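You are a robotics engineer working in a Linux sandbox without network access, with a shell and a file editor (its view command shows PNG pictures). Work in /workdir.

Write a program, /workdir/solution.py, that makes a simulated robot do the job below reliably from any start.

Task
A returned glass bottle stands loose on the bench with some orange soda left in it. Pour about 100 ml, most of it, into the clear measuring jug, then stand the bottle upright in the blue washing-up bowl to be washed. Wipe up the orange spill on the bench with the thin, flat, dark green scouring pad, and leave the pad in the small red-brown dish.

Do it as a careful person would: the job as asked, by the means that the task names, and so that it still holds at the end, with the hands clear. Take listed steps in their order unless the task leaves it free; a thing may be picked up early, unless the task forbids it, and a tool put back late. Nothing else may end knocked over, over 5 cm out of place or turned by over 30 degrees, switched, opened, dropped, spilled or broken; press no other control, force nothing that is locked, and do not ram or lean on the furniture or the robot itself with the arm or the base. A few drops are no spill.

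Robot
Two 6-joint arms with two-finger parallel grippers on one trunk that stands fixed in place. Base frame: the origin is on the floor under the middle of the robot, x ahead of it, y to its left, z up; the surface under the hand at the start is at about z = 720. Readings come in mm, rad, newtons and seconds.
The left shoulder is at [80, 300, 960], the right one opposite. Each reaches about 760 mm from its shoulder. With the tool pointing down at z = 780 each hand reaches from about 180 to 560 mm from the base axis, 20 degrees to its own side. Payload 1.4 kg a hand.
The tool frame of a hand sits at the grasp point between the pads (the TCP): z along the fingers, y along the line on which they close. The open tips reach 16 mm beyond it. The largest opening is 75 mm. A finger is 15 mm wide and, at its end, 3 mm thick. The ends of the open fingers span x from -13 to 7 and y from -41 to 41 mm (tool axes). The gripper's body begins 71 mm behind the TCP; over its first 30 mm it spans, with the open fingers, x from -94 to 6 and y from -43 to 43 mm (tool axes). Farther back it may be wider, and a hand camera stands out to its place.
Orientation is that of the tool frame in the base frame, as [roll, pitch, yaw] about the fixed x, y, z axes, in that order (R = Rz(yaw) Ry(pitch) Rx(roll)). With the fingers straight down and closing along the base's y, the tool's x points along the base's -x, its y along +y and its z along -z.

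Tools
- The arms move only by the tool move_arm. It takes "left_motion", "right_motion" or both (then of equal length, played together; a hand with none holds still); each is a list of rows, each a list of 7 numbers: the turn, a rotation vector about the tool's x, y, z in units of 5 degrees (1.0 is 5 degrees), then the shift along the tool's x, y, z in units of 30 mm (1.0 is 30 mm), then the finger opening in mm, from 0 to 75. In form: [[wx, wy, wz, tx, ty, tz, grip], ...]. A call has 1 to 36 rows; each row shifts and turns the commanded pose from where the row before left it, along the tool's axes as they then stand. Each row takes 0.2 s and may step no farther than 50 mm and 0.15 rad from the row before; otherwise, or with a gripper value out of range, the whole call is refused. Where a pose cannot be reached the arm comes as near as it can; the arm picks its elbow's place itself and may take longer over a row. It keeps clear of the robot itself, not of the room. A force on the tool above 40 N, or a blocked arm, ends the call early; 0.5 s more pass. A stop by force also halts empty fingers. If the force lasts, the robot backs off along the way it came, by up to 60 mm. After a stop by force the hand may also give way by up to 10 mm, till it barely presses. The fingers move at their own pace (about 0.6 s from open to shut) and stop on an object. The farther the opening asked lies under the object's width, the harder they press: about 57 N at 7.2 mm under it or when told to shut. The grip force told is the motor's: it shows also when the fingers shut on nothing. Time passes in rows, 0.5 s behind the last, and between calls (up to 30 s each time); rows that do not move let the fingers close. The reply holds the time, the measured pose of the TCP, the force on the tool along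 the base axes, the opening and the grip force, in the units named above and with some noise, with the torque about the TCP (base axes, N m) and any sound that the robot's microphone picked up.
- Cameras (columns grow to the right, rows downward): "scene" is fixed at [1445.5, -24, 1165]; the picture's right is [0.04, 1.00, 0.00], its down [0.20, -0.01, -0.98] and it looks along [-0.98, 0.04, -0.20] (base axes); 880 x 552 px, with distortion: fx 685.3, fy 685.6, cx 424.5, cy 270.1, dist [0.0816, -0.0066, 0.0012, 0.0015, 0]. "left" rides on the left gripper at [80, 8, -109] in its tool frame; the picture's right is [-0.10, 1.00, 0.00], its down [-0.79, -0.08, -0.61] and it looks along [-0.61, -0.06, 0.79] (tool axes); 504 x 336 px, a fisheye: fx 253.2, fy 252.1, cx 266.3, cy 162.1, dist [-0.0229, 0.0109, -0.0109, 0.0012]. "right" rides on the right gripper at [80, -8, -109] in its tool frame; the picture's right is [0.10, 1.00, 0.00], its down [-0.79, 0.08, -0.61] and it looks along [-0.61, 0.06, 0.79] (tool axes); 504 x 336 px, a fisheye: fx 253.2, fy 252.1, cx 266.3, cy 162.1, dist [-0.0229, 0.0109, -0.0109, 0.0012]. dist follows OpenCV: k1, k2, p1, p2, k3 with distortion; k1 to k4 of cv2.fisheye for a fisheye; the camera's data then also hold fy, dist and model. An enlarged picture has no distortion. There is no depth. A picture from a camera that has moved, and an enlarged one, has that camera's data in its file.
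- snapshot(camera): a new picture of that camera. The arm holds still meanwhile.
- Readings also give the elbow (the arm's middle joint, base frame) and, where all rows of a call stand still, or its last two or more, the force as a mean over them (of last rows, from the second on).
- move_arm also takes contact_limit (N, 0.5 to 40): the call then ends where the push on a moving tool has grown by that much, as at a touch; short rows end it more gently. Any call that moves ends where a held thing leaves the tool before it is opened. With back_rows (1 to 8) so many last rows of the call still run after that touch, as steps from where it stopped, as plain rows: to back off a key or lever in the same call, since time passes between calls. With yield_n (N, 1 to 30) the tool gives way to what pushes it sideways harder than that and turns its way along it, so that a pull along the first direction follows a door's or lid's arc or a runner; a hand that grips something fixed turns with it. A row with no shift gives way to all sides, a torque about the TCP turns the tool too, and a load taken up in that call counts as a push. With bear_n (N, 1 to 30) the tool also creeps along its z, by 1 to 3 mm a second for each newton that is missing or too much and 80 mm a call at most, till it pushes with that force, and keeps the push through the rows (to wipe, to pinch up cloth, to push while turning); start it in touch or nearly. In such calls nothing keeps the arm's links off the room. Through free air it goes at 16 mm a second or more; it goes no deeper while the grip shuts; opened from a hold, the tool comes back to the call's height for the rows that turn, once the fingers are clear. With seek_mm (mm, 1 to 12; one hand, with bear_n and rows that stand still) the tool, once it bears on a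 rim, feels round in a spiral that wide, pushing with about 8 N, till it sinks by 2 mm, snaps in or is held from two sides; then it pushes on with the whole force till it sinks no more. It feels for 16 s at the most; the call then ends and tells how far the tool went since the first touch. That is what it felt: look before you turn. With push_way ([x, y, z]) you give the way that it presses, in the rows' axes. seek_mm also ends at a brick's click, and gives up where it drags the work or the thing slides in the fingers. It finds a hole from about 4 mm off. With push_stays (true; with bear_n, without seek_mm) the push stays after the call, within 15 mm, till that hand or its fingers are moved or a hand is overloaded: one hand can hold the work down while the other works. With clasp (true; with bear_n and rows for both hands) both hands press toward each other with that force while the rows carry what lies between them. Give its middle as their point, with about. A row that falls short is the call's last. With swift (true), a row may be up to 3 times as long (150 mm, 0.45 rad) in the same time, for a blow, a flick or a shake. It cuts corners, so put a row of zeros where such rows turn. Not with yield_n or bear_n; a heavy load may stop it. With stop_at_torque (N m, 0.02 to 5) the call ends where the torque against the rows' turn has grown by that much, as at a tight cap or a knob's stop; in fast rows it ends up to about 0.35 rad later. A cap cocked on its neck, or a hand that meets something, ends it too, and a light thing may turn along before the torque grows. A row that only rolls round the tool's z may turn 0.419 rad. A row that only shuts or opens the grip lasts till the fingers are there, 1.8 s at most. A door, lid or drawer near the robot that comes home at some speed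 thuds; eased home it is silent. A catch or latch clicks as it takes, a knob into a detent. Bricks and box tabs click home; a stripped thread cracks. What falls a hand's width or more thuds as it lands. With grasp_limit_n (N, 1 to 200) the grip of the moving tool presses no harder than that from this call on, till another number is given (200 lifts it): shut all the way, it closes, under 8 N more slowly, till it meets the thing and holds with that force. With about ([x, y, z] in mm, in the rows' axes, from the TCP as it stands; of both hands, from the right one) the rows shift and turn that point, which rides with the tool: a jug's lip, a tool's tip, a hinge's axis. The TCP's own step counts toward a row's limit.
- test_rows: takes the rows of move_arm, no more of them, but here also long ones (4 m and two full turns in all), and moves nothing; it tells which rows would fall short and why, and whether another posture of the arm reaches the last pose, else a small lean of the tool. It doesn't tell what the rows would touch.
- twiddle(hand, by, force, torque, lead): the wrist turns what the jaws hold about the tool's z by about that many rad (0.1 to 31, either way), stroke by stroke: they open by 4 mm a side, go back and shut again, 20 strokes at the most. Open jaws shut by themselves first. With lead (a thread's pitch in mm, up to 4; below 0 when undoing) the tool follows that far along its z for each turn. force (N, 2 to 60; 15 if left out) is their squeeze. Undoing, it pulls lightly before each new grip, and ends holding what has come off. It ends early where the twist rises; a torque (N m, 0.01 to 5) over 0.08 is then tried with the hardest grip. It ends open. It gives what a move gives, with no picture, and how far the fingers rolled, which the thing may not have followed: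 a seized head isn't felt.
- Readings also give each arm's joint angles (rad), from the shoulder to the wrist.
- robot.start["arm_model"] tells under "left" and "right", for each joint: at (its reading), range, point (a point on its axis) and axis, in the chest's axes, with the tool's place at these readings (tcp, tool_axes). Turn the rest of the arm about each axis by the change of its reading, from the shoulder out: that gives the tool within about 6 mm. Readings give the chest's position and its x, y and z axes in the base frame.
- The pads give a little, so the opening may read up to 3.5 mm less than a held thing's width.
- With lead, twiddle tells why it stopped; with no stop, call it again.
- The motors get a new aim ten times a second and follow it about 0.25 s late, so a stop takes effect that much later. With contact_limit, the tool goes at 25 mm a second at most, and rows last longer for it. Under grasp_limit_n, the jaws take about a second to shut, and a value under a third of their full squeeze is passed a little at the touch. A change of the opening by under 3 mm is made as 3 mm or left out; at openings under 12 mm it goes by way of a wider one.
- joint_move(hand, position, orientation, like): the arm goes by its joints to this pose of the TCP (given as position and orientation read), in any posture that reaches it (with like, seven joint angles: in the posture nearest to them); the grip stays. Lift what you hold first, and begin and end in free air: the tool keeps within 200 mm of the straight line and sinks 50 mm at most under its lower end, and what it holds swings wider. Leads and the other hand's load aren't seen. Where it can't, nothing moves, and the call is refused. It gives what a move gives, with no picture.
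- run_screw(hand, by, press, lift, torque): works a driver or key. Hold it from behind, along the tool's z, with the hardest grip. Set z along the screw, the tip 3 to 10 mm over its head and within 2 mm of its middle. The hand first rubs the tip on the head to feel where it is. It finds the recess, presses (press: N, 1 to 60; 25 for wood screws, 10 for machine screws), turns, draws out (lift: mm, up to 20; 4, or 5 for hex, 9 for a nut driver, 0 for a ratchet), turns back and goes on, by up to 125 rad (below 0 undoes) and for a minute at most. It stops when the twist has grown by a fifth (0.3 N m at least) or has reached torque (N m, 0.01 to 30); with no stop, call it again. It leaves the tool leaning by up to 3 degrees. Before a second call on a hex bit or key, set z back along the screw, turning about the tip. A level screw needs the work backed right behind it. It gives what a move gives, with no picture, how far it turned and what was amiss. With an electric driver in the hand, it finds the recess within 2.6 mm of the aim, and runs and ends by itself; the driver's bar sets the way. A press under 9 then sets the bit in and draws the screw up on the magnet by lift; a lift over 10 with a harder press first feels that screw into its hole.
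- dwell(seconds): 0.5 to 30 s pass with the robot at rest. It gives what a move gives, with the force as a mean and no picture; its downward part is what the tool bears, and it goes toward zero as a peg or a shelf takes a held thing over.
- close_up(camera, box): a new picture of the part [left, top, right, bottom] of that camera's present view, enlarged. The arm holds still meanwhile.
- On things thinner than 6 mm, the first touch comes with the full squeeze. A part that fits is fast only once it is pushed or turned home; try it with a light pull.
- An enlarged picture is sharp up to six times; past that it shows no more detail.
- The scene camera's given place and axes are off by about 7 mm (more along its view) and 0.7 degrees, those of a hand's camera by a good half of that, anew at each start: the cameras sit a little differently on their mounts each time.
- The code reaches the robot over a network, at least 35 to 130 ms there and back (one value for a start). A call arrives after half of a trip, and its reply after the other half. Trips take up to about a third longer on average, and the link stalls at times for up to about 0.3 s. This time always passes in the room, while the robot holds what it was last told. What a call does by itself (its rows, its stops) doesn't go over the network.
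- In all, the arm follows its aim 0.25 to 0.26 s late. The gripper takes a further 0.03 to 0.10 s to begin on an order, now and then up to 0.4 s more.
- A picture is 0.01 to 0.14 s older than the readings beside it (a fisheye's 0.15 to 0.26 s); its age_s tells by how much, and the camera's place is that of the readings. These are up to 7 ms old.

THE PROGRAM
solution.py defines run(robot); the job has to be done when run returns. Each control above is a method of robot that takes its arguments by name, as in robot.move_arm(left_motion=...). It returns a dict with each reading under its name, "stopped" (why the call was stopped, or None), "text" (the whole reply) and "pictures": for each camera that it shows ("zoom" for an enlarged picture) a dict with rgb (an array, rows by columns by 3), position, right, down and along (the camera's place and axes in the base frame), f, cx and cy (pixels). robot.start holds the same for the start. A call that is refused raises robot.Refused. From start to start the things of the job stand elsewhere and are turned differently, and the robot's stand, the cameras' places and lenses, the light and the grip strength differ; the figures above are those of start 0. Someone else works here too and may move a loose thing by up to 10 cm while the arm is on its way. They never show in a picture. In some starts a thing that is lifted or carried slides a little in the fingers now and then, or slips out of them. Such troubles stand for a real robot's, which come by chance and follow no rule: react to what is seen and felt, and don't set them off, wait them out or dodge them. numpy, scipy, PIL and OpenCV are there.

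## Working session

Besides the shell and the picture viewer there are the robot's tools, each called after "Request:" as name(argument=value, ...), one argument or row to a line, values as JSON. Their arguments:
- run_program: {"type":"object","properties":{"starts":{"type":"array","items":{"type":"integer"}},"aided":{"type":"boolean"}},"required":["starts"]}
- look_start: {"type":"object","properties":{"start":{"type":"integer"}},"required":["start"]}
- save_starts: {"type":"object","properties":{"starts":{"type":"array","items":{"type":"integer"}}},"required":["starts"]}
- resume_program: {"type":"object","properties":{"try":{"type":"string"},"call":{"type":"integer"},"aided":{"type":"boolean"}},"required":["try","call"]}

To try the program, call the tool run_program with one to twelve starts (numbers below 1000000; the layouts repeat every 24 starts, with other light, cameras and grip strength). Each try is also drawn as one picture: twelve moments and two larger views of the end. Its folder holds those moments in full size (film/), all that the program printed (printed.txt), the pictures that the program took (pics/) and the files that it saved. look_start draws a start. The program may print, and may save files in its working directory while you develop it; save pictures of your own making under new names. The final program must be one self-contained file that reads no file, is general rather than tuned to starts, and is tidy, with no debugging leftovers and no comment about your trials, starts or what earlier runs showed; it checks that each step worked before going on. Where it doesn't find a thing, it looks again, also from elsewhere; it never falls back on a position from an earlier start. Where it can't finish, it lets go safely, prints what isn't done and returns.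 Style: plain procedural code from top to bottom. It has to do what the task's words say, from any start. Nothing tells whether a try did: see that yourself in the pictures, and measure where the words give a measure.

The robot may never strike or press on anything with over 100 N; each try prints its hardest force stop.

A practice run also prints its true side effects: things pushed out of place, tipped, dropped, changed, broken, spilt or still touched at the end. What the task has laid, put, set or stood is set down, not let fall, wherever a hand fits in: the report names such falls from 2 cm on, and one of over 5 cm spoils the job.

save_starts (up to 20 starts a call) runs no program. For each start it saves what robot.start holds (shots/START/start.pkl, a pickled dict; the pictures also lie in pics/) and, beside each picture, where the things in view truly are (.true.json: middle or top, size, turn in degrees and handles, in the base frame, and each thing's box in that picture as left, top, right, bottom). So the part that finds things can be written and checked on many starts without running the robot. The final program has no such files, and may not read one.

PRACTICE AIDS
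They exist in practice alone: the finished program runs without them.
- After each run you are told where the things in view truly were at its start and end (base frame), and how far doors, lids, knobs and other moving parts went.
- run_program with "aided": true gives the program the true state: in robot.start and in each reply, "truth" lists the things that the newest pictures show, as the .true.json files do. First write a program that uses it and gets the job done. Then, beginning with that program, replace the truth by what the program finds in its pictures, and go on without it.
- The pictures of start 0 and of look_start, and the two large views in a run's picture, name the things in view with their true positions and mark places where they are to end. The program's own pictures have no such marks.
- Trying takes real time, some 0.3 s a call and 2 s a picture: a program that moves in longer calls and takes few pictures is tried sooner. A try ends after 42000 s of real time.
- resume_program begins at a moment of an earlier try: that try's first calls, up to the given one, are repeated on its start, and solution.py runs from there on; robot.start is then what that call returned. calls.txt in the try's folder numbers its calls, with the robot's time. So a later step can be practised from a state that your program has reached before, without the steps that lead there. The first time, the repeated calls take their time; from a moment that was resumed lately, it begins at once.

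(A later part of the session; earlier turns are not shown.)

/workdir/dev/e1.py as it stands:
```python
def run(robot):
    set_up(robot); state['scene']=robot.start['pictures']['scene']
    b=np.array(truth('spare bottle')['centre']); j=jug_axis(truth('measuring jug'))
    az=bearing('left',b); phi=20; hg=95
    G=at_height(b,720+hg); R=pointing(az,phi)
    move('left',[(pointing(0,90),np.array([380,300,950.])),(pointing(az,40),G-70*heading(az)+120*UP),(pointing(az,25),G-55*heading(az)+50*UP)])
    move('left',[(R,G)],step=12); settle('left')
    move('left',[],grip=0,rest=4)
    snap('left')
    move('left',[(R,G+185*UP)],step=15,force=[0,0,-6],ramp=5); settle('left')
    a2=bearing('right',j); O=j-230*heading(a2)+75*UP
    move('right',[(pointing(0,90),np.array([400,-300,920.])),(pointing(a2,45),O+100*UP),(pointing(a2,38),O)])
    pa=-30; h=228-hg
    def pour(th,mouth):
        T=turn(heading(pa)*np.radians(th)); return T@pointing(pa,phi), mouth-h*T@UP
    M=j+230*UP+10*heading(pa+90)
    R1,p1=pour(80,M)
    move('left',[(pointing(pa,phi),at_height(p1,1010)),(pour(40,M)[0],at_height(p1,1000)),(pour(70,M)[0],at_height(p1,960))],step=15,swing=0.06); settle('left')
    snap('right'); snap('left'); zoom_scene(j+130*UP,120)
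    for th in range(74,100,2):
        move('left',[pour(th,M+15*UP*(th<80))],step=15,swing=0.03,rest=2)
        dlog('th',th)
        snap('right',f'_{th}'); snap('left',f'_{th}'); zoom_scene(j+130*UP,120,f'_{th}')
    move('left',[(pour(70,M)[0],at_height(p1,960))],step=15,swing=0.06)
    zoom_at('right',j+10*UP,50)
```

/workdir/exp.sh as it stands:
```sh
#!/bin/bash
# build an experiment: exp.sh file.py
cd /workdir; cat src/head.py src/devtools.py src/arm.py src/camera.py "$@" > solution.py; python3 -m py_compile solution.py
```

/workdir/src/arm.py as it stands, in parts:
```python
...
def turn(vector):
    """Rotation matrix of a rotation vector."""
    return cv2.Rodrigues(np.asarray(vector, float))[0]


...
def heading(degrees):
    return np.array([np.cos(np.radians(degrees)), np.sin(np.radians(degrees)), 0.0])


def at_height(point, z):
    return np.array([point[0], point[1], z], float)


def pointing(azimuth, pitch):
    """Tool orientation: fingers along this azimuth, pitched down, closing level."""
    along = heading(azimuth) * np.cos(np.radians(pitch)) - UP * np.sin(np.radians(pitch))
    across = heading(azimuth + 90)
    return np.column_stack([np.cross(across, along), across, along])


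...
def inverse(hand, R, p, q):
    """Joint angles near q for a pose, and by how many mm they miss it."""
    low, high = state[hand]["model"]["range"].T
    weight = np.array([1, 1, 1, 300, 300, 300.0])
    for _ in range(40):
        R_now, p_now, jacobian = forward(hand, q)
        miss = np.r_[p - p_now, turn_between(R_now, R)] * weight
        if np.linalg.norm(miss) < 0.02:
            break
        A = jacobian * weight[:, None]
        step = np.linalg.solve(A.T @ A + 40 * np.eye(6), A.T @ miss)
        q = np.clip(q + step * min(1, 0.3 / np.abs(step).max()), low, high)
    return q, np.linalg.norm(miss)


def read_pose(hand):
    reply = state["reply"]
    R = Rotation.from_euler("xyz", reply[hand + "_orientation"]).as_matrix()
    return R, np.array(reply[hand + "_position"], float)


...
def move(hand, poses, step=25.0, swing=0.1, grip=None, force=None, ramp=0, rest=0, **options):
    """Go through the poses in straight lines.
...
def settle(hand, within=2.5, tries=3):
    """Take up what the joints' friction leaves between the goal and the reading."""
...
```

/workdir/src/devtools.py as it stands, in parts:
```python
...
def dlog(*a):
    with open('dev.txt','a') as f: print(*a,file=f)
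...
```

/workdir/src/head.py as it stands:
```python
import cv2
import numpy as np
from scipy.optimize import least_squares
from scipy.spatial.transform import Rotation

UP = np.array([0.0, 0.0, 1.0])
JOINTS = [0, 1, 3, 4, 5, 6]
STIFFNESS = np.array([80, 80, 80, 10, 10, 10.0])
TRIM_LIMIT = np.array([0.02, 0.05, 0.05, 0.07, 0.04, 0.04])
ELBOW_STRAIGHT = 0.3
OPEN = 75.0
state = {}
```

Request:
run_program(
  starts=[21],
  aided=true,
)

```text
start 21: the program ran to its end; ended at 96 s after 50 calls; force stops 0; side effects: loose bottle is still touched; picture: runs/009_start21/film.png
truly, at the start (base frame, mm): spare bottle middle [424.0, 119.0, 834.0], turned 91.0 degrees; measuring jug middle [710.0, -3.0, 792.0], turned -45.0 degrees; washing up bowl middle [806.0, 240.0, 795.0], turned -45.0 degrees; scouring pad middle [689.0, -175.0, 723.0], its own corners [[714.0, -99.0, 723.0], [614.0, -174.0, 723.0], [663.0, -248.0, 725.0], [762.0, -173.0, 723.0]], 100% lying open; soap dish middle [426.0, -258.0, 735.0], turned 109.0 degrees; clean bottle middle [388.0, -455.0, 842.0], turned 83.0 degrees; clean bottle middle [325.0, -489.0, 842.0], turned -36.0 degrees; clean bottle middle [421.0, -518.0, 842.0], turned 111.0 degrees; marble opener middle [258.0, -428.0, 729.0], turned -176.0 degrees; clean bottle middle [359.0, -550.0, 842.0], turned -13.0 degrees; clean bottle middle [454.0, -578.0, 842.0], turned 124.0 degrees; clean bottle middle [394.0, -612.0, 842.0], turned -57.0 degrees; clean bottle middle [487.0, -637.0, 842.0], turned 122.0 degrees; clean bottle middle [331.0, -644.0, 842.0], turned -65.0 degrees; clean bottle crate middle [379.0, -658.0, 895.0], turned -61.0 degrees; clean bottle middle [425.0, -672.0, 842.0], turned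 -14.0 degrees
truly, at the end (base frame, mm): spare bottle middle [730.0, 161.0, 983.0], turned 102.0 degrees; measuring jug middle [710.0, -3.0, 792.0], turned -45.0 degrees; washing up bowl middle [806.0, 240.0, 795.0], turned -45.0 degrees; scouring pad middle [689.0, -175.0, 723.0], its own corners [[714.0, -99.0, 723.0], [614.0, -174.0, 723.0], [663.0, -248.0, 725.0], [762.0, -173.0, 723.0]], 100% lying open; soap dish middle [492.0, -227.0, 735.0], turned 108.0 degrees; clean bottle middle [388.0, -455.0, 842.0], turned 83.0 degrees; marble opener middle [258.0, -428.0, 729.0], turned -176.0 degrees; clean bottle middle [325.0, -489.0, 842.0], turned -36.0 degrees; clean bottle middle [421.0, -518.0, 842.0], turned 111.0 degrees; clean bottle middle [359.0, -550.0, 842.0], turned -13.0 degrees; clean bottle middle [454.0, -578.0, 842.0], turned 124.0 degrees
```

```bash
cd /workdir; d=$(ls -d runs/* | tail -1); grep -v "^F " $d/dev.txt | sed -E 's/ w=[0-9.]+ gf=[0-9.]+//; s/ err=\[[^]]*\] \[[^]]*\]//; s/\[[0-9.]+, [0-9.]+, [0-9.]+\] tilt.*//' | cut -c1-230
```

```text
t=3.2 right p=[ 563.5 -300.3  766.9] lag=[ 3.5 -0.3  6.9] 0.8 dq=[0.0, -0.012, -0.005, 0.005, 0.003, 0.002] q3=1.932 F=[1.1, -0.7, 3.6]  
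t=4.8 right p=[ 555.5 -301.3  743.2] lag=[ 6.89 -1.3  21.61] 1.6 dq=[-0.002, -0.053, -0.0, 0.025, 0.0, -0.0] q3=1.939 F=[-8.7, -0.4, 12.8]  
t=6.2 right p=[ 555.3 -300.3  742.6] lag=[18.45 -0.31 31.91] 4.1 dq=[0.0, -0.063, -0.008, -0.002, 0.002, -0.0] q3=1.939 F=[-6.2, -0.3, 13.3]  
t=7.5 right p=[ 554.8 -300.3  741.9] lag=[30.05 -0.31 41.59] 6.8 dq=[0.0, -0.073, -0.015, -0.03, 0.002, -0.0] q3=1.939 F=[-5.8, -0.1, 14.8]  
t=9.0 right p=[ 554.5 -300.3  741.1] lag=[42.17 -0.31 50.64] 9.3 dq=[0.0, -0.085, -0.022, -0.058, 0.002, -0.0] q3=1.939 F=[-6.0, -0.2, 17.8]  
t=10.3 right p=[ 554.3 -300.2  740.4] lag=[54.68 -0.21 59.24] 11.8 dq=[0.0, -0.095, -0.032, -0.077, 0.002, -0.0] q3=1.936 F=[-7.7, 0.1, 17.3]  
t=11.7 right p=[ 554.  -300.6  739.8] lag=[67.36 -0.62 67.38] 14.2 dq=[0.0, -0.106, -0.041, -0.101, 0.0, -0.0] q3=1.934 F=[-5.5, 0.8, 19.5]  
t=13.1 right p=[ 553.2 -300.1  738.9] lag=[79.79 -0.12 74.66] 17.0 dq=[0.0, -0.116, -0.045, -0.136, 0.002, -0.0] q3=1.937 F=[-5.1, -1.3, 22.4]  
t=14.5 right p=[ 551.9 -300.1  737.7] lag=[91.94 -0.12 81.06] 19.1 dq=[0.0, -0.126, -0.055, -0.152, 0.0, -0.0] q3=1.934 F=[-6.7, -0.4, 23.6]  
t=15.9 right p=[ 551.7 -300.2  736.6] lag=[105.38  -0.23  86.98] 21.7 dq=[0.0, -0.136, -0.063, -0.18, 0.0, -0.0] q3=1.934 F=[-5.0, 0.1, 25.4]  
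t=17.3 right p=[ 548.3 -299.7  732.8] lag=[115.79   0.27  89.61] 23.8 dq=[0.0, -0.143, -0.065, -0.207, 0.0, -0.0] q3=1.939 F=[-4.3, 0.1, 26.4]  
t=18.6 right p=[ 546.4 -299.4  729. ] lag=[127.84   0.57  91.65] 25.9 dq=[0.0, -0.146, -0.075, -0.229, -0.002, -0.0] q3=1.936 F=[-4.9, -0.2, 27.2]  
t=20.6 right p=[ 555.9 -300.5  744.2] lag=[151.4   -0.54 112.09] 31.6 dq=[0.0, -0.186, -0.07, -0.296, 0.002, -0.0] q3=1.948 F=[-6.3, -1.0, 6.1] ['stops so far: 1', 'stopped in row 4 (right hand): the arm was blocked (hand on somet
t=22.3 right p=[ 554.8 -301.1  854.5] lag=[ -5.2  -1.1 -25.5] 4.3 dq=[-0.002, 0.063, -0.026, 0.038, 0.0, -0.002] q3=1.801 F=[0.1, -0.6, -3.3] ['stops so far: 1'] 
t=25.9 right p=[ 394.6 -128.4  758.2] lag=[-5.4  1.6 -1.8] 2.5 dq=[0.001, 0.026, -0.033, 0.047, -0.019, -0.002] q3=1.538 F=[-0.2, -1.4, 2.4] ['stops so far: 1'] 
t=27.5 right p=[ 392.9 -129.2  735.9] lag=[-5.77  1.46  7.13] 2.2 dq=[0.003, 0.0, -0.026, 0.06, -0.019, -0.0] q3=1.56 F=[-2.4, -1.1, 5.4] ['stops so far: 1'] 
t=28.9 right p=[ 393.1 -128.9  735.7] lag=[-4.2   2.45 11.15] 2.0 dq=[0.003, -0.008, -0.03, 0.069, -0.019, -0.0] q3=1.56 F=[2.4, 0.8, 7.0] ['stops so far: 1'] 
t=30.3 right p=[ 393.1 -128.9  735.1] lag=[-2.78  3.15 14.74] 1.8 dq=[0.003, -0.017, -0.034, 0.076, -0.019, -0.0] q3=1.56 F=[-0.8, 0.3, 9.2] ['stops so far: 1'] 
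t=31.7 right p=[ 393.1 -128.6  734.8] lag=[-1.32  4.18 18.62] 1.6 dq=[0.005, -0.024, -0.037, 0.084, -0.019, -0.0] q3=1.56 F=[2.7, 0.5, 11.5] ['stops so far: 1'] 
t=33.1 right p=[ 393.  -128.4  734.4] lag=[ 0.09  5.13 22.38] 1.5 dq=[0.005, -0.031, -0.042, 0.093, -0.019, 0.002] q3=1.559 F=[-1.5, -1.8, 13.2] ['stops so far: 1'] 
t=34.5 right p=[ 393.  -128.4  734. ] lag=[ 1.63  5.9  26.12] 1.4 dq=[0.005, -0.04, -0.046, 0.102, -0.019, 0.002] q3=1.559 F=[2.0, -0.1, 15.8] ['stops so far: 1'] 
t=35.9 right p=[ 392.9 -128.3  733.7] lag=[ 3.12  6.8  29.95] 1.2 dq=[0.005, -0.049, -0.05, 0.11, -0.019, 0.002] q3=1.559 F=[4.7, 0.8, 16.4] ['stops so far: 1'] 
t=37.2 right p=[ 392.7 -128.2  733.3] lag=[ 4.55  7.71 33.65] 1.1 dq=[0.005, -0.056, -0.054, 0.119, -0.019, 0.002] q3=1.559 F=[1.2, -0.3, 18.9] ['stops so far: 1'] 
t=38.7 right p=[ 392.7 -128.3  733. ] lag=[ 6.23  8.44 37.43] 1.1 dq=[0.005, -0.065, -0.057, 0.126, -0.019, 0.002] q3=1.56 F=[4.0, 1.8, 20.3] ['stops so far: 1'] 
t=40.0 right p=[ 392.7 -128.5  732.7] lag=[ 7.94  9.1  41.19] 1.1 dq=[0.005, -0.074, -0.061, 0.132, -0.019, 0.002] q3=1.56 F=[1.6, 0.2, 22.0] ['stops so far: 1'] 
t=41.4 right p=[ 391.7 -128.2  732.3] lag=[ 8.7  10.28 44.83] 1.1 dq=[0.005, -0.082, -0.063, 0.141, -0.019, 0.002] q3=1.562 F=[2.9, 1.7, 24.0] ['stops so far: 1'] 
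t=42.8 right p=[ 391.2 -128.1  731.9] lag=[10.   11.27 48.45] 1.2 dq=[0.006, -0.091, -0.065, 0.148, -0.019, 0.002] q3=1.564 F=[2.4, 0.0, 25.0] ['stops so far: 1'] 
t=44.8 right p=[ 396.5 -129.9  866.8] lag=[ -3.5   0.1 -13.2] 3.9 dq=[-0.002, 0.067, -0.044, 0.044, -0.019, -0.005] q3=1.335 F=[-4.8, -2.4, -1.9] ['stops so far: 1'] 
t=48.6 left p=[376.6 142.1 868.9] lag=[ 1.84 -1.39  3.9 ] 0.6 dq=[0.001, -0.008, -0.006, 0.003, 0.0, 0.003] q3=2.827 F=[0.1, 0.9, 4.6] ['stops so far: 1'] 
t=50.6 left p=[422.8 118.2 815. ] lag=[-1.2 -0.8  0. ] 0.5 dq=[0.002, -0.008, 0.0, 0.016, 0.003, 0.003] q3=2.683 F=[-0.9, 1.3, 4.4] ['stops so far: 1'] 
t=52.2 left p=[422.8 117.8 815. ] lag=[-1.2 -1.2  0. ] 0.4 dq=[0.002, -0.007, 0.0, 0.012, -0.002, 0.002] q3=2.683 F=[-1.5, 1.7, 3.8] ['stops so far: 1'] 
t=57.0 left p=[ 426.8  117.4 1055.8] lag=[ -9.67   4.6  -54.9 ] 10.1 dq=[-0.003, 0.037, 0.039, 0.1, -0.005, -0.0] q3=2.238 F=[-0.8, 1.7, -10.4] ['stops so far: 1'] 
t=60.6 left p=[ 559.2  149.6 1069. ] lag=[-12.69   3.11 -54.45] 9.7 dq=[-0.001, 0.021, 0.044, 0.105, -0.01, -0.004] q3=1.808 F=[-5.9, 0.9, -7.8] ['stops so far: 1'] 
t=62.4 left p=[ 560.7  148.8 1064.4] lag=[-11.86   2.52 -48.96] 9.7 dq=[-0.001, 0.022, 0.02, 0.125, -0.008, -0.004] q3=1.817 F=[0.5, -0.3, -2.4] ['stops so far: 1'] 
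t=64.4 left p=[ 560.4  148.8 1071.8] lag=[-10.82   2.1  -61.71] 10.5 dq=[0.001, 0.033, 0.045, 0.104, -0.006, -0.004] q3=1.775 F=[-2.9, 0.8, -7.8] ['stops so far: 1'] 
t=67.0 left p=[ 618.8  148.9 1071.3] lag=[-11.94   1.78 -56.94] 9.6 dq=[0.003, 0.021, 0.049, 0.098, 0.005, 0.003] q3=1.532 F=[-6.3, 0.7, -7.4] ['stops so far: 1'] 
t=68.7 left p=[ 619.8  148.8 1067.9] lag=[-11.66   1.87 -50.29] 9.3 dq=[0.003, 0.02, 0.029, 0.116, 0.005, 0.003] q3=1.546 F=[0.1, -0.3, -2.7] ['stops so far: 1'] 
t=70.7 left p=[ 619.7  149.  1077.9] lag=[-10.31   1.68 -60.35] 10.0 dq=[0.003, 0.026, 0.05, 0.096, 0.005, 0.003] q3=1.496 F=[-3.3, 1.0, -5.5] ['stops so far: 1'] 
t=72.9 left p=[ 658.1  150.5 1071.5] lag=[-11.53   2.96 -60.14] 9.9 dq=[0.001, 0.018, 0.058, 0.097, 0.009, 0.007] q3=1.306 F=[-8.8, 1.2, -8.0] ['stops so far: 1'] 
t=74.7 left p=[ 659.5  150.1 1070.8] lag=[-10.9    2.75 -50.85] 9.5 dq=[0.001, 0.021, 0.025, 0.12, 0.009, 0.007] q3=1.311 F=[0.3, -0.2, -2.6] ['stops so far: 1'] 
t=76.7 left p=[ 658.6  150.5 1079.2] lag=[-10.26   2.77 -62.41] 10.3 dq=[0.001, 0.023, 0.056, 0.099, 0.007, 0.007] q3=1.264 F=[-5.9, 1.1, -7.7] ['stops so far: 1'] 
t=78.9 left p=[ 699.3  149.6 1072.7] lag=[ -8.81   1.62 -62.38] 9.9 dq=[0.001, 0.023, 0.057, 0.094, 0.006, 0.004] q3=0.997 F=[-8.5, 1.5, -8.6] ['stops so far: 1'] 
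t=80.7 left p=[ 699.6  149.8 1067.1] lag=[ -9.34   2.01 -58.08] 10.0 dq=[0.001, 0.028, 0.03, 0.116, 0.006, 0.004] q3=1.018 F=[0.3, 0.3, -3.0] ['stops so far: 1'] 
t=82.7 left p=[ 700.1  149.5 1081.6] lag=[ -7.16   1.33 -63.34] 10.1 dq=[0.001, 0.03, 0.048, 0.099, 0.006, 0.004] q3=0.935 F=[-7.3, 0.6, -8.6] ['stops so far: 1'] 
t=84.9 left p=[ 730.6  149.8 1074.8] lag=[ -5.74   1.4  -62.48] 10.2 dq=[-0.001, 0.037, 0.029, 0.111, 0.004, 0.008] q3=0.593 F=[-10.7, 1.7, -8.1] ['stops so far: 1'] 
t=86.7 left p=[ 732.   149.6 1052.7] lag=[ -5.32   1.41 -74.88] 11.7 dq=[-0.001, 0.06, 0.012, 0.131, 0.004, 0.008] q3=0.66 F=[5.0, -2.2, -4.1] ['stops so far: 1'] 
t=88.6 left p=[ 730.4  150.  1091.3] lag=[ -4.86   1.37 -55.52] 9.5 dq=[-0.001, 0.039, 0.004, 0.121, 0.002, 0.006] q3=0.452 F=[-6.1, 2.4, -6.7] ['stops so far: 1'] 
t=91.5 left p=[ 732.1  153.5 1076.6] lag=[ -5.2   -0.77 -71.91] 11.2 dq=[0.003, 0.013, 0.101, 0.08, 0.008, 0.001] q3=0.41 F=[-0.3, -0.1, -6.3] ['stops so far: 1'] 
t=93.7 left p=[735.5 155.  967.4] lag=[-12.28   3.02 -54.52] 8.5 dq=[0.0, 0.012, 0.084, 0.051, 0.004, 0.002] q3=0.386 F=[5.4, -1.5, -3.9] ['stops so far: 1'] 
t=96.3 left p=[726.9 158.7 967. ] lag=[ -3.02   3.22 -27.81] 3.6 dq=[-0.004, 0.028, 0.013, 0.02, 0.006, 0.004] q3=0.316 F=[-0.9, -0.2, -3.6] ['stops so far: 1'] 
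```

```bash
cd /workdir; python3 - <<'E'
s=open('src/arm.py').read()
old=s[s.index("        A = jacobian * weight[:, None]"):s.index("    return q, np.linalg.norm(miss)")]
new='''        A = jacobian * weight[:, None]
        step = np.linalg.solve(A.T @ A + 40 * np.eye(6), A.T @ miss)
        A = A * ~(((q <= low) & (step < 0)) | ((q >= high) & (step > 0)))
        step = np.linalg.solve(A.T @ A + 40 * np.eye(6), A.T @ miss)
        q = np.clip(q + step * min(1, 0.3 / (np.abs(step).max() + 1e-9)), low, high)
        if np.abs(step).max() < 1e-5:
            break
'''
s=s.replace(old,new)
open('src/arm.py','w').write(s)
s=open('dev/e1.py').read()
s=s[:s.index("    move('left',[(pointing(pa,phi),at_height(p1,1010))")]+'''    move('left',[(pointing(pa,phi),at_height(p1-100*heading(pa),1010)),(pour(50,M)[0],at_height(p1-100*heading(pa),1000)),(pour(70,M)[0],at_height(p1,980))],step=15,swing=0.06)
    for z in [980,970,960,950,960,970,950]:
        if move('left',[(pour(70,M)[0],at_height(p1,z))],step=15,swing=0.06,rest=3): break
    dlog(state['reply']['text'][:3000])
    settle('left')
'''
open('dev/e3.py','w').write(s)
E
./exp.sh dev/e3.py; cat > last.sh <<'E'
#!/bin/bash
# show dev log of the newest run (or given dir), shortened
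d=${1:-$(ls -d /workdir/runs/* | sort -V | tail -1)}; echo $d
grep -v "pic v" $d/dev.txt | sed -E 's/ gf=[0-9.]+//; s/ +/ /g' | cut -c1-${2:-260}
E
chmod +x last.sh; cat runs/007_start21/calls.txt | sed -n 8,16p
```

```text
8 14.8 s move_arm
9 18.6 s move_arm
10 26.5 s move_arm
11 30.5 s move_arm
12 32.0 s move_arm
13 32.0 s snapshot
14 32.1 s snapshot
15 32.2 s close_up
16 34.7 s move_arm
```

Request:
run_program(
  starts=[21],
  aided=true,
)

```text
start 21: the program ran to its end; ended at 34 s after 15 calls; force stops 0; side effects: loose bottle tipped; loose bottle is still touched; bowl is still touched; picture: runs/010_start21/film.png
truly, at the start (base frame, mm): spare bottle middle [424.0, 119.0, 834.0], turned 91.0 degrees; measuring jug middle [710.0, -3.0, 792.0], turned -45.0 degrees; washing up bowl middle [806.0, 240.0, 795.0], turned -45.0 degrees; scouring pad middle [689.0, -175.0, 723.0], its own corners [[714.0, -99.0, 723.0], [614.0, -174.0, 723.0], [663.0, -248.0, 725.0], [762.0, -173.0, 723.0]], 100% lying open; soap dish middle [426.0, -258.0, 735.0], turned 109.0 degrees; clean bottle middle [388.0, -455.0, 842.0], turned 83.0 degrees; clean bottle middle [325.0, -489.0, 842.0], turned -36.0 degrees; clean bottle middle [421.0, -518.0, 842.0], turned 111.0 degrees; marble opener middle [258.0, -428.0, 729.0], turned -176.0 degrees; clean bottle middle [359.0, -550.0, 842.0], turned -13.0 degrees; clean bottle middle [454.0, -578.0, 842.0], turned 124.0 degrees; clean bottle middle [394.0, -612.0, 842.0], turned -57.0 degrees; clean bottle middle [487.0, -637.0, 842.0], turned 122.0 degrees; clean bottle middle [331.0, -644.0, 842.0], turned -65.0 degrees; clean bottle crate middle [379.0, -658.0, 895.0], turned -61.0 degrees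; clean bottle middle [425.0, -672.0, 842.0], turned -14.0 degrees
truly, at the end (base frame, mm): spare bottle middle [743.0, 123.0, 915.0], turned 101.0 degrees; measuring jug middle [710.0, -3.0, 792.0], turned -45.0 degrees; washing up bowl middle [806.0, 240.0, 795.0], turned -45.0 degrees; scouring pad middle [689.0, -175.0, 723.0], its own corners [[714.0, -99.0, 723.0], [614.0, -174.0, 723.0], [663.0, -248.0, 725.0], [762.0, -173.0, 723.0]], 100% lying open; soap dish middle [426.0, -258.0, 735.0], turned 109.0 degrees; clean bottle middle [388.0, -455.0, 842.0], turned 83.0 degrees; marble opener middle [258.0, -428.0, 729.0], turned -176.0 degrees; clean bottle middle [325.0, -489.0, 842.0], turned -36.0 degrees; clean bottle middle [421.0, -518.0, 842.0], turned 111.0 degrees
```

```bash
cd /workdir; ./last.sh "" 300 | tail -n +8 | grep -v "^right_\|^left_[pofmge]\|^chest\|^truth"
```

```text
t=14.8 left p=[424.4 118.8 999.4] err=[ 0.4 -0.2 -0.6] [ 0.03 0.22 -0.02] lag=[-13.68 7.35 -54.8 ] 10.3 dq=[-0.003, 0.037, 0.037, 0.106, -0.003, -0.001] q3=2.412 F=[-0.1, 0.1, -8.1] w=57.5 [422.0, 121.0, 1018.0] tilt 1 yaw 91.0 
t=18.6 right p=[488.8 -87.1 800.8] err=[3.26 0.01 5.8 ] [ 0.31 -0.19 -0.21] lag=[3.27 0.01 5.8 ] 0.4 dq=[-0.003, -0.011, -0.009, 0.015, -0.002, 0.003] q3=2.161 F=[-2.0, -0.6, 2.3] w=75.1 [422.0, 121.0, 1018.0] tilt 1 yaw 91.0 
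t=26.4 left p=[ 709.1 167.5 1001. ] err=[-52.65 29.67 21. ] [-10.36 5.68 -0.05] lag=[ -8.86 1.98 -72.14] 11.9 dq=[-0.003, 0.025, 0.049, 0.131, -0.008, 0.027] q3=1.457 F=[-14.2, 4.2, -5.1] w=57.5 [698.0, 152.0, 1005.0] tilt 58 yaw 102.0 
t=27.8 left p=[760.4 138.5 997.3] err=[-1.35 0.67 17.3 ] [-0.75 -1.12 -0.25] lag=[ -2.82 0.72 -70.49] 10.9 dq=[-0.003, 0.026, 0.052, 0.115, -0.009, 0.029] q3=1.094 F=[-11.3, 4.5, -6.1] w=57.5 [749.0, 122.0, 995.0] tilt 70 yaw 114.0 
t=29.2 left p=[760.3 138.1 997.4] err=[-1.45 0.27 17.4 ] [-0.75 -1.12 -0.25] lag=[ -2.93 0.32 -70.39] 10.9 dq=[-0.003, 0.026, 0.051, 0.115, -0.009, 0.029] q3=1.093 F=[-8.6, 3.1, -4.1] w=57.5 [749.0, 121.0, 995.0] tilt 70 yaw 114.0 
t=30.6 left p=[761.3 137.8 984.4] err=[-0.45 -0.03 14.4 ] [-0.5 -0.29 -0.26] lag=[ -2.73 0.28 -73.26] 11.8 dq=[-0.003, 0.032, 0.037, 0.139, -0.009, 0.029] q3=1.091 F=[-7.1, 2.0, -4.5] w=57.5 [750.0, 121.0, 982.0] tilt 69 yaw 113.0 
t=32.0 left p=[762.2 137.3 980. ] err=[ 0.45 -0.53 20. ] [-0.69 -0.75 -0.27] lag=[ -2.61 0.04 -67.53] 11.3 dq=[-0.001, 0.029, 0.028, 0.14, -0.009, 0.029] q3=1.091 F=[-2.9, 0.5, -2.8] w=57.5 [751.0, 121.0, 978.0] tilt 69 yaw 114.0 
t=33.9 left p=[753.7 139.4 915.9] err=[ -8.05 1.57 -34.1 ] [ 1.04 8.25 -0.18] lag=[ -11.89 2.38 -121.49] 20.4 dq=[-0.001, 0.056, 0.043, 0.26, -0.013, 0.048] q3=1.114 F=[1.0, -0.3, -4.3] w=57.5 ['stops so far: 1', 'stopped in row 4 (left hand): the arm was blocked; the commanded pose is now the measu
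time: 33.9
left_joint angles: [0.311, 1.075, 0.0, 1.114, -0.354, 1.677, -1.203]
left joints allow a turn about the tool's z of: [0.698, -3.142]
stops so far: 1
stopped in row 4 (left hand): the arm was blocked; the commanded pose is now the measured one
```

```bash
cd /workdir; grep -o "stopped in row.*" runs/009_start21/dev.txt | cut -c1-250; python3 - <<'E'
s=open('dev/e3.py').read()
s=s[:s.index("    a2=bearing")]+'''    def wiggle(R,P):
        if move('left',[(R,P+30*UP)],step=15,swing=0.06): return True
        for dz in [20,10,0,-5,-10,-5,0,3,6,3,0]:
            n=len(open('dev.txt').read())
            if move('left',[(R,P+dz*UP)],rest=4): return True
    def recover():
        dlog('RECOVER'); R,p=read_pose('left')
        state['left']['sent']=good[0]
        move('left',[(R,p)],force=[0,0,-5.5]); 
    good=[None]
    for pa,P in [(0,(640,150,1030)),(0,(690,150,1030)),(-15,(700,150,1030)),(-15,(730,150,1030)),(-30,(730,150,1030))]:
        dlog('POSE',pa,P)
        state['left']['force']=np.array([0,0,-5.4])
        if wiggle(turn(heading(pa)*np.radians(70))@pointing(pa,phi),np.array(P,float)): break
'''
s=s.replace("G+185*UP","G+220*UP")
open('dev/e3.py','w').write(s)
E
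./exp.sh dev/e3.py
```

```text
stopped in row 4 (right hand): the arm was blocked (hand on something outside); the commanded pose is now the measured one'] [424.0, 119.0, 834.0] tilt 0 yaw 91.0  
```

Request:
run_program(
  starts=[21],
  aided=true,
)

```text
start 21: the program ran to its end; ended at 97 s after 57 calls; force stops 0; side effects: loose bottle tipped; loose bottle is still touched; picture: runs/011_start21/film.png
truly, at the start (base frame, mm): spare bottle middle [424.0, 119.0, 834.0], turned 91.0 degrees; measuring jug middle [710.0, -3.0, 792.0], turned -45.0 degrees; washing up bowl middle [806.0, 240.0, 795.0], turned -45.0 degrees; scouring pad middle [689.0, -175.0, 723.0], its own corners [[714.0, -99.0, 723.0], [614.0, -174.0, 723.0], [663.0, -248.0, 725.0], [762.0, -173.0, 723.0]], 100% lying open; soap dish middle [426.0, -258.0, 735.0], turned 109.0 degrees; clean bottle middle [388.0, -455.0, 842.0], turned 83.0 degrees; clean bottle middle [325.0, -489.0, 842.0], turned -36.0 degrees; clean bottle middle [421.0, -518.0, 842.0], turned 111.0 degrees; marble opener middle [258.0, -428.0, 729.0], turned -176.0 degrees; clean bottle middle [359.0, -550.0, 842.0], turned -13.0 degrees; clean bottle middle [454.0, -578.0, 842.0], turned 124.0 degrees; clean bottle middle [394.0, -612.0, 842.0], turned -57.0 degrees; clean bottle middle [487.0, -637.0, 842.0], turned 122.0 degrees; clean bottle middle [331.0, -644.0, 842.0], turned -65.0 degrees; clean bottle crate middle [379.0, -658.0, 895.0], turned -61.0 degrees; clean bottle middle [425.0, -672.0, 842.0], turned -14.0 degrees
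truly, at the end (base frame, mm): spare bottle middle [712.0, 130.0, 994.0], turned 98.0 degrees; measuring jug middle [710.0, -3.0, 792.0], turned -45.0 degrees; washing up bowl middle [806.0, 240.0, 795.0], turned -45.0 degrees; scouring pad middle [689.0, -175.0, 723.0], its own corners [[714.0, -99.0, 723.0], [614.0, -174.0, 723.0], [663.0, -248.0, 725.0], [762.0, -173.0, 723.0]], 100% lying open; soap dish middle [426.0, -258.0, 735.0], turned 109.0 degrees; clean bottle middle [388.0, -455.0, 842.0], turned 83.0 degrees; clean bottle middle [325.0, -489.0, 842.0], turned -36.0 degrees; clean bottle middle [421.0, -518.0, 842.0], turned 111.0 degrees; marble opener middle [258.0, -428.0, 729.0], turned -176.0 degrees; clean bottle middle [359.0, -550.0, 842.0], turned -13.0 degrees; clean bottle middle [454.0, -578.0, 842.0], turned 124.0 degrees; clean bottle middle [394.0, -612.0, 842.0], turned -57.0 degrees; clean bottle middle [487.0, -637.0, 842.0], turned 122.0 degrees; clean bottle middle [331.0, -644.0, 842.0], turned -65.0 degrees; clean bottle crate middle [379.0, -658.0, 895.0], turned -61.0 degrees; clean bottle middle [425.0, -672.0, 842.0], turned -14.0 degrees
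```

```bash
cd /workdir; ./last.sh "" 400 | tail -n +8 | python3 -c "
import sys,re
for l in sys.stdin:
    m=re.match(r't=(\S+) .*p=\[ ?(.*?)\] err=\[ ?(.*?)\].*lag=\[ ?(.*?)\] (\S+) dq=\[(.*?)\].*w=\S+ (\[.stop.*)?',l)
    if m: print(m[1],'z',m[2].split()[2],'ez',m[3].split()[2],'lag',m[4].split()[2],m[5],'j4',m[6].split(',')[3],(m[7] or '')[:70])
    else: print(l.strip())
"
```

```text
15.2 z 1036.1 ez 1.1 lag -51.53 10.0 j4  0.107 
POSE 0 (640, 150, 1030)
20.4 z 1060.7 ez 0.7 lag -45.29 7.9 j4  0.092 
21.9 z 1059.3 ez 9.3 lag -36.6 6.8 j4  0.095 
23.5 z 1048.8 ez 8.8 lag -37. 7.0 j4  0.095 
25.1 z 1038.6 ez 8.6 lag -37.09 7.0 j4  0.095 
26.7 z 1034.2 ez 9.2 lag -36.44 6.8 j4  0.092 
28.3 z 1029. ez 9. lag -36.58 6.8 j4  0.095 
29.9 z 1028.9 ez 3.9 lag -41.74 6.9 j4  0.081 
31.5 z 1027.8 ez -2.2 lag -47.9 7.5 j4  0.077 
33.1 z 1027.3 ez -5.7 lag -51.43 7.7 j4  0.073 
34.7 z 1026.6 ez -9.4 lag -55.16 8.1 j4  0.073 
36.2 z 1026.6 ez -6.4 lag -52.13 8.1 j4  0.081 
37.9 z 1026.5 ez -3.5 lag -49.2 8.1 j4  0.09 
POSE 0 (690, 150, 1030)
39.3 z 1064.5 ez 4.5 lag -47.53 7.2 j4  0.067 
40.8 z 1061. ez 11. lag -41.01 6.9 j4  0.086 
42.4 z 1051.5 ez 11.5 lag -40.46 7.0 j4  0.09 
44.0 z 1041.5 ez 11.5 lag -40.41 7.1 j4  0.091 
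45.6 z 1037.5 ez 12.5 lag -39.38 7.0 j4  0.091 
47.2 z 1031. ez 11. lag -40.85 7.1 j4  0.091 
48.9 z 1031.1 ez 6.1 lag -45.78 7.1 j4  0.075 
50.5 z 1030.2 ez 0.2 lag -51.71 7.5 j4  0.068 
52.1 z 1030.7 ez -2.3 lag -54.23 8.0 j4  0.073 
53.6 z 1031. ez -5. lag -56.95 8.1 j4  0.07 
55.3 z 1031.9 ez -1.1 lag -53.03 8.0 j4  0.08 
56.9 z 1031.8 ez 1.8 lag -50.11 8.0 j4  0.089 
POSE -15 (700, 150, 1030)
58.5 z 1052.1 ez -7.9 lag -70.85 10.2 j4  0.105 
60.1 z 1042.9 ez -7.1 lag -69.98 10.7 j4  0.116 
61.7 z 1039.3 ez -0.7 lag -63.49 10.2 j4  0.118 
63.3 z 1036.5 ez 6.5 lag -56.19 9.4 j4  0.115 
64.9 z 1034.6 ez 9.6 lag -53.04 9.2 j4  0.119 
66.5 z 1029.7 ez 9.7 lag -52.88 9.2 j4  0.118 
68.1 z 1029.8 ez 4.8 lag -57.84 9.2 j4  0.103 
69.7 z 1028.7 ez -1.3 lag -63.99 9.6 j4  0.096 
71.3 z 1027.3 ez -5.7 lag -68.42 10.0 j4  0.096 
72.9 z 1027.8 ez -8.2 lag -70.95 10.3 j4  0.096 
74.5 z 1027.7 ez -5.3 lag -68.02 10.3 j4  0.105 
76.0 z 1027.6 ez -2.4 lag -65.09 10.3 j4  0.113 
POSE -15 (730, 150, 1030)
77.2 z 1067.1 ez 7.1 lag -59.51 9.2 j4  0.099 
78.8 z 1062.4 ez 12.4 lag -54.19 9.3 j4  0.127 
80.4 z 1051.1 ez 11.1 lag -55.44 9.5 j4  0.127 
82.0 z 1041.6 ez 11.6 lag -54.89 9.5 j4  0.124 
83.6 z 1038.1 ez 13.1 lag -53.35 9.4 j4  0.128 
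85.2 z 1032.7 ez 12.7 lag -53.72 9.4 j4  0.127 
86.8 z 1032.8 ez 7.8 lag -58.65 9.4 j4  0.111 
88.4 z 1031.7 ez 1.7 lag -64.79 9.8 j4  0.102 
90.0 z 1031.2 ez -1.8 lag -68.31 10.1 j4  0.102 
91.6 z 1034.3 ez -1.7 lag -68.22 10.0 j4  0.102 
93.2 z 1034.2 ez 1.2 lag -65.31 10.0 j4  0.11 
94.8 z 1034. ez 4. lag -62.49 10.0 j4  0.119 
POSE -30 (730, 150, 1030)
96.9 z 994.4 ez -65.6 lag -140.42 21.3 j4  0.231 ['stops so far: 1', 'stopped in row 5 (left hand): the arm was blocked
```

```bash
cd /workdir
python3 - <<'E'
s=open('dev/e3.py').read()
s=s[:s.index("    def wiggle")]+'''    state['left']['force']=np.array([0,0,-5.4])
    def mv(*a,**k):
        if move('left',*a,**k):
            g=a[0][-1]; state['left']['sent']=g; state['left']['goal']=g
            move('left',[g]); return True
    dlog('POSE B: big j4')
    for pitch in [10,0,-10,0,10,0]:
        for dz in [0,15,-15]:
            if mv([(pointing(-15,pitch),np.array([540,170,1020.+dz]))],rest=3): break
    dlog('POSE A: long')
    R=turn(heading(-15)*np.radians(70))@pointing(-15,phi)
    mv([(R,np.array([700,150,1020.]))],step=15,swing=.06)
    for k in range(7):
        if mv([(R,np.array([700,150,1030.+2*k]))],rest=14): break
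    dlog('POSE C: far')
    R=turn(heading(0)*np.radians(70))@pointing(0,phi)
    for x in [700,730,745,760,775]:
        for z in [1000,1015,1030]:
            if mv([(R,np.array([x,150,z*1.]))],rest=4,step=15,swing=.06): return
'''
open('dev/e3.py','w').write(s)
E
./exp.sh dev/e3.py; cat > dev/lag.py <<'E'
import sys,re
for l in sys.stdin:
    m=re.match(r't=(\S+) .*p=\[ ?(.*?)\] err=\[ ?(.*?)\].*lag=\[ ?(.*?)\] (\S+) dq=\[(.*?)\] q3=(\S+).*w=\S+ (\[.stop.*)?',l)
    if m: print(m[1],'p',m[2],'lag',m[4].split()[2],m[5],'j4',m[6].split(',')[3],'q3',m[7],'BLOCK' if 'blocked' in l else '')
    else: print(l.strip())
E
```

```text
(no output)
```

Request:
run_program(
  starts=[21],
  aided=true,
)

```text
start 21: the program ran to its end; ended at 99 s after 48 calls; force stops 0; side effects: loose bottle tipped; loose bottle is still touched; picture: runs/012_start21/film.png
truly, at the start (base frame, mm): spare bottle middle [424.0, 119.0, 834.0], turned 91.0 degrees; measuring jug middle [710.0, -3.0, 792.0], turned -45.0 degrees; washing up bowl middle [806.0, 240.0, 795.0], turned -45.0 degrees; scouring pad middle [689.0, -175.0, 723.0], its own corners [[714.0, -99.0, 723.0], [614.0, -174.0, 723.0], [663.0, -248.0, 725.0], [762.0, -173.0, 723.0]], 100% lying open; soap dish middle [426.0, -258.0, 735.0], turned 109.0 degrees; clean bottle middle [388.0, -455.0, 842.0], turned 83.0 degrees; clean bottle middle [325.0, -489.0, 842.0], turned -36.0 degrees; clean bottle middle [421.0, -518.0, 842.0], turned 111.0 degrees; marble opener middle [258.0, -428.0, 729.0], turned -176.0 degrees; clean bottle middle [359.0, -550.0, 842.0], turned -13.0 degrees; clean bottle middle [454.0, -578.0, 842.0], turned 124.0 degrees; clean bottle middle [394.0, -612.0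, 842.0], turned -57.0 degrees; clean bottle middle [487.0, -637.0, 842.0], turned 122.0 degrees; clean bottle middle [331.0, -644.0, 842.0], turned -65.0 degrees; clean bottle crate middle [379.0, -658.0, 895.0], turned -61.0 degrees; clean bottle middle [425.0, -672.0, 842.0], turned -14.0 degrees
truly, at the end (base frame, mm): spare bottle middle [756.0, 133.0, 991.0], turned 141.0 degrees; measuring jug middle [710.0, -3.0, 792.0], turned -45.0 degrees; washing up bowl middle [806.0, 240.0, 795.0], turned -45.0 degrees; scouring pad middle [689.0, -175.0, 723.0], its own corners [[714.0, -99.0, 723.0], [614.0, -174.0, 723.0], [663.0, -248.0, 725.0], [762.0, -173.0, 723.0]], 100% lying open; soap dish middle [426.0, -258.0, 735.0], turned 109.0 degrees; clean bottle middle [388.0, -455.0, 842.0], turned 83.0 degrees; clean bottle middle [325.0, -489.0, 842.0], turned -36.0 degrees; clean bottle middle [421.0, -518.0, 842.0], turned 111.0 degrees; marble opener middle [258.0, -428.0, 729.0], turned -176.0 degrees; clean bottle middle [359.0, -550.0, 842.0], turned -13.0 degrees; clean bottle middle [454.0, -578.0, 842.0], turned 124.0 degrees; clean bottle middle [394.0, -612.0, 842.0], turned -57.0 degrees; clean bottle middle [487.0, -637.0, 842.0], turned 122.0 degrees; clean bottle middle [331.0, -644.0, 842.0], turned -65.0 degrees; clean bottle crate middle [379.0, -658.0, 895.0], turned -61.0 degrees; clean bottle middle [425.0, -672.0, 842.0], turned -14.0 degrees
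```

```bash
cd /workdir; ./last.sh "" 400 | tail -n +7 | python3 dev/lag.py
```

```text
14.2 p 423.6 119. 1035.7 lag -54.8 10.0 j4  0.096 q3 2.304 
POSE B: big j4
16.6 p 534.4 171.6 1019.1 lag -60.22 11.1 j4  0.131 q3 2.204 
18.0 p 537.9 170. 1027.1 lag -67.66 11.4 j4  0.11 q3 2.168 
19.6 p 538.5 169.4 1012.  lag -51.81 9.9 j4  0.127 q3 2.22 
21.2 p 539.6 169.9 1027.8 lag -52.57 10.3 j4  0.142 q3 2.316 
22.6 p 537.6 171. 1021.2 lag -74.82 12.6 j4  0.124 q3 2.313 
24.2 p 541. 169.8 1011.6 lag -53.07 10.0 j4  0.127 q3 2.342 
25.8 p 541.5 168.9 1026.1 lag -52.63 10.4 j4  0.14 q3 2.395 
27.1 p 540.2 169.5 1022.8 lag -71.72 12.4 j4  0.128 q3 2.393 
28.7 p 540.6 169.1 1010.3 lag -52.62 10.4 j4  0.138 q3 2.416 
30.3 p 538.1 169.8 1012.4 lag -67.95 11.7 j4  0.12 q3 2.335 
31.8 p 537.4 170.2 1027.6 lag -68.41 11.7 j4  0.119 q3 2.311 
33.3 p 539.4 169.9 1012.1 lag -52.57 10.4 j4  0.139 q3 2.346 
35.0 p 536.7 170.4 1012.6 lag -66.7 11.3 j4  0.11 q3 2.208 
36.4 p 537.6 170.1 1027.7 lag -67.06 11.2 j4  0.107 q3 2.169 
37.9 p 539.1 170. 1014.3 lag -49.51 9.7 j4  0.126 q3 2.218 
39.5 p 540.7 169.3 1028.  lag -52.37 10.3 j4  0.139 q3 2.311 
40.9 p 538.3 170.3 1022.1 lag -73.92 12.3 j4  0.121 q3 2.309 
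42.5 p 541.2 169. 1013.1 lag -51.57 9.9 j4  0.13 q3 2.34 
POSE A: long
47.7 p 697.5 151.2 1028.5 lag -57.28 9.0 j4  0.097 q3 1.347 
51.3 p 697.8 150.8 1029.7 lag -66.21 9.9 j4  0.102 q3 1.33 
54.9 p 697.8 150.8 1029.5 lag -68.43 10.0 j4  0.099 q3 1.328 
58.5 p 698.1 150.6 1030.6 lag -69.36 10.1 j4  0.101 q3 1.323 
62.0 p 698.4 150.3 1033.5 lag -68.48 10.1 j4  0.104 q3 1.312 
65.7 p 699. 149.7 1035.9 lag -68.1 10.1 j4  0.106 q3 1.304 
69.2 p 699. 149.5 1036.4 lag -69.63 10.2 j4  0.103 q3 1.3 
72.8 p 698.9 149.6 1036.3 lag -71.75 10.4 j4  0.103 q3 1.299 
POSE C: far
75.2 p 697.5 151.9 1009.9 lag -46.34 7.7 j4  0.077 q3 1.108 
76.8 p 699. 151.2 1016.6 lag -54.76 8.2 j4  0.072 q3 1.077 
78.4 p 699.2 150.2 1022.4 lag -64.05 9.1 j4  0.069 q3 1.045 
80.4 p 727.2 149.7 1010.6 lag -49.54 7.8 j4  0.084 q3 0.798 
82.0 p 727.2 149.2 1015.7 lag -59.46 8.4 j4  0.071 q3 0.771 
83.6 p 728. 148.9 1036.3 lag -53.83 7.7 j4  0.078 q3 0.696 
85.5 p 740.4 149. 1010.2 lag -51.78 7.7 j4  0.067 q3 0.593 
87.2 p 741.2 149. 1027.9 lag -48.98 7.3 j4  0.063 q3 0.513 
88.7 p 740.3 149.8 1043.  lag -48.6 7.3 j4  0.043 q3 0.421 
90.7 p 751.2 150.2 999.3 lag -48.36 7.5 j4  0.078 q3 0.361 
92.3 p 750.3 150.7 997.2 lag -64.81 9.0 j4  0.083 q3 0.349 
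93.9 p 750.2 151. 1004.9 lag -71.28 9.2 j4  0.103 q3 0.293 
95.9 p 756.9 155.3 997.2 lag -49.99 8.0 j4  0.129 q3 0.269 
97.5 p 757.2 155.7 996.4 lag -64.9 8.8 j4  0.109 q3 0.29 
99.1 p 756.1 156.1 995.1 lag -80.15 10.2 j4  0.114 q3 0.29 
```

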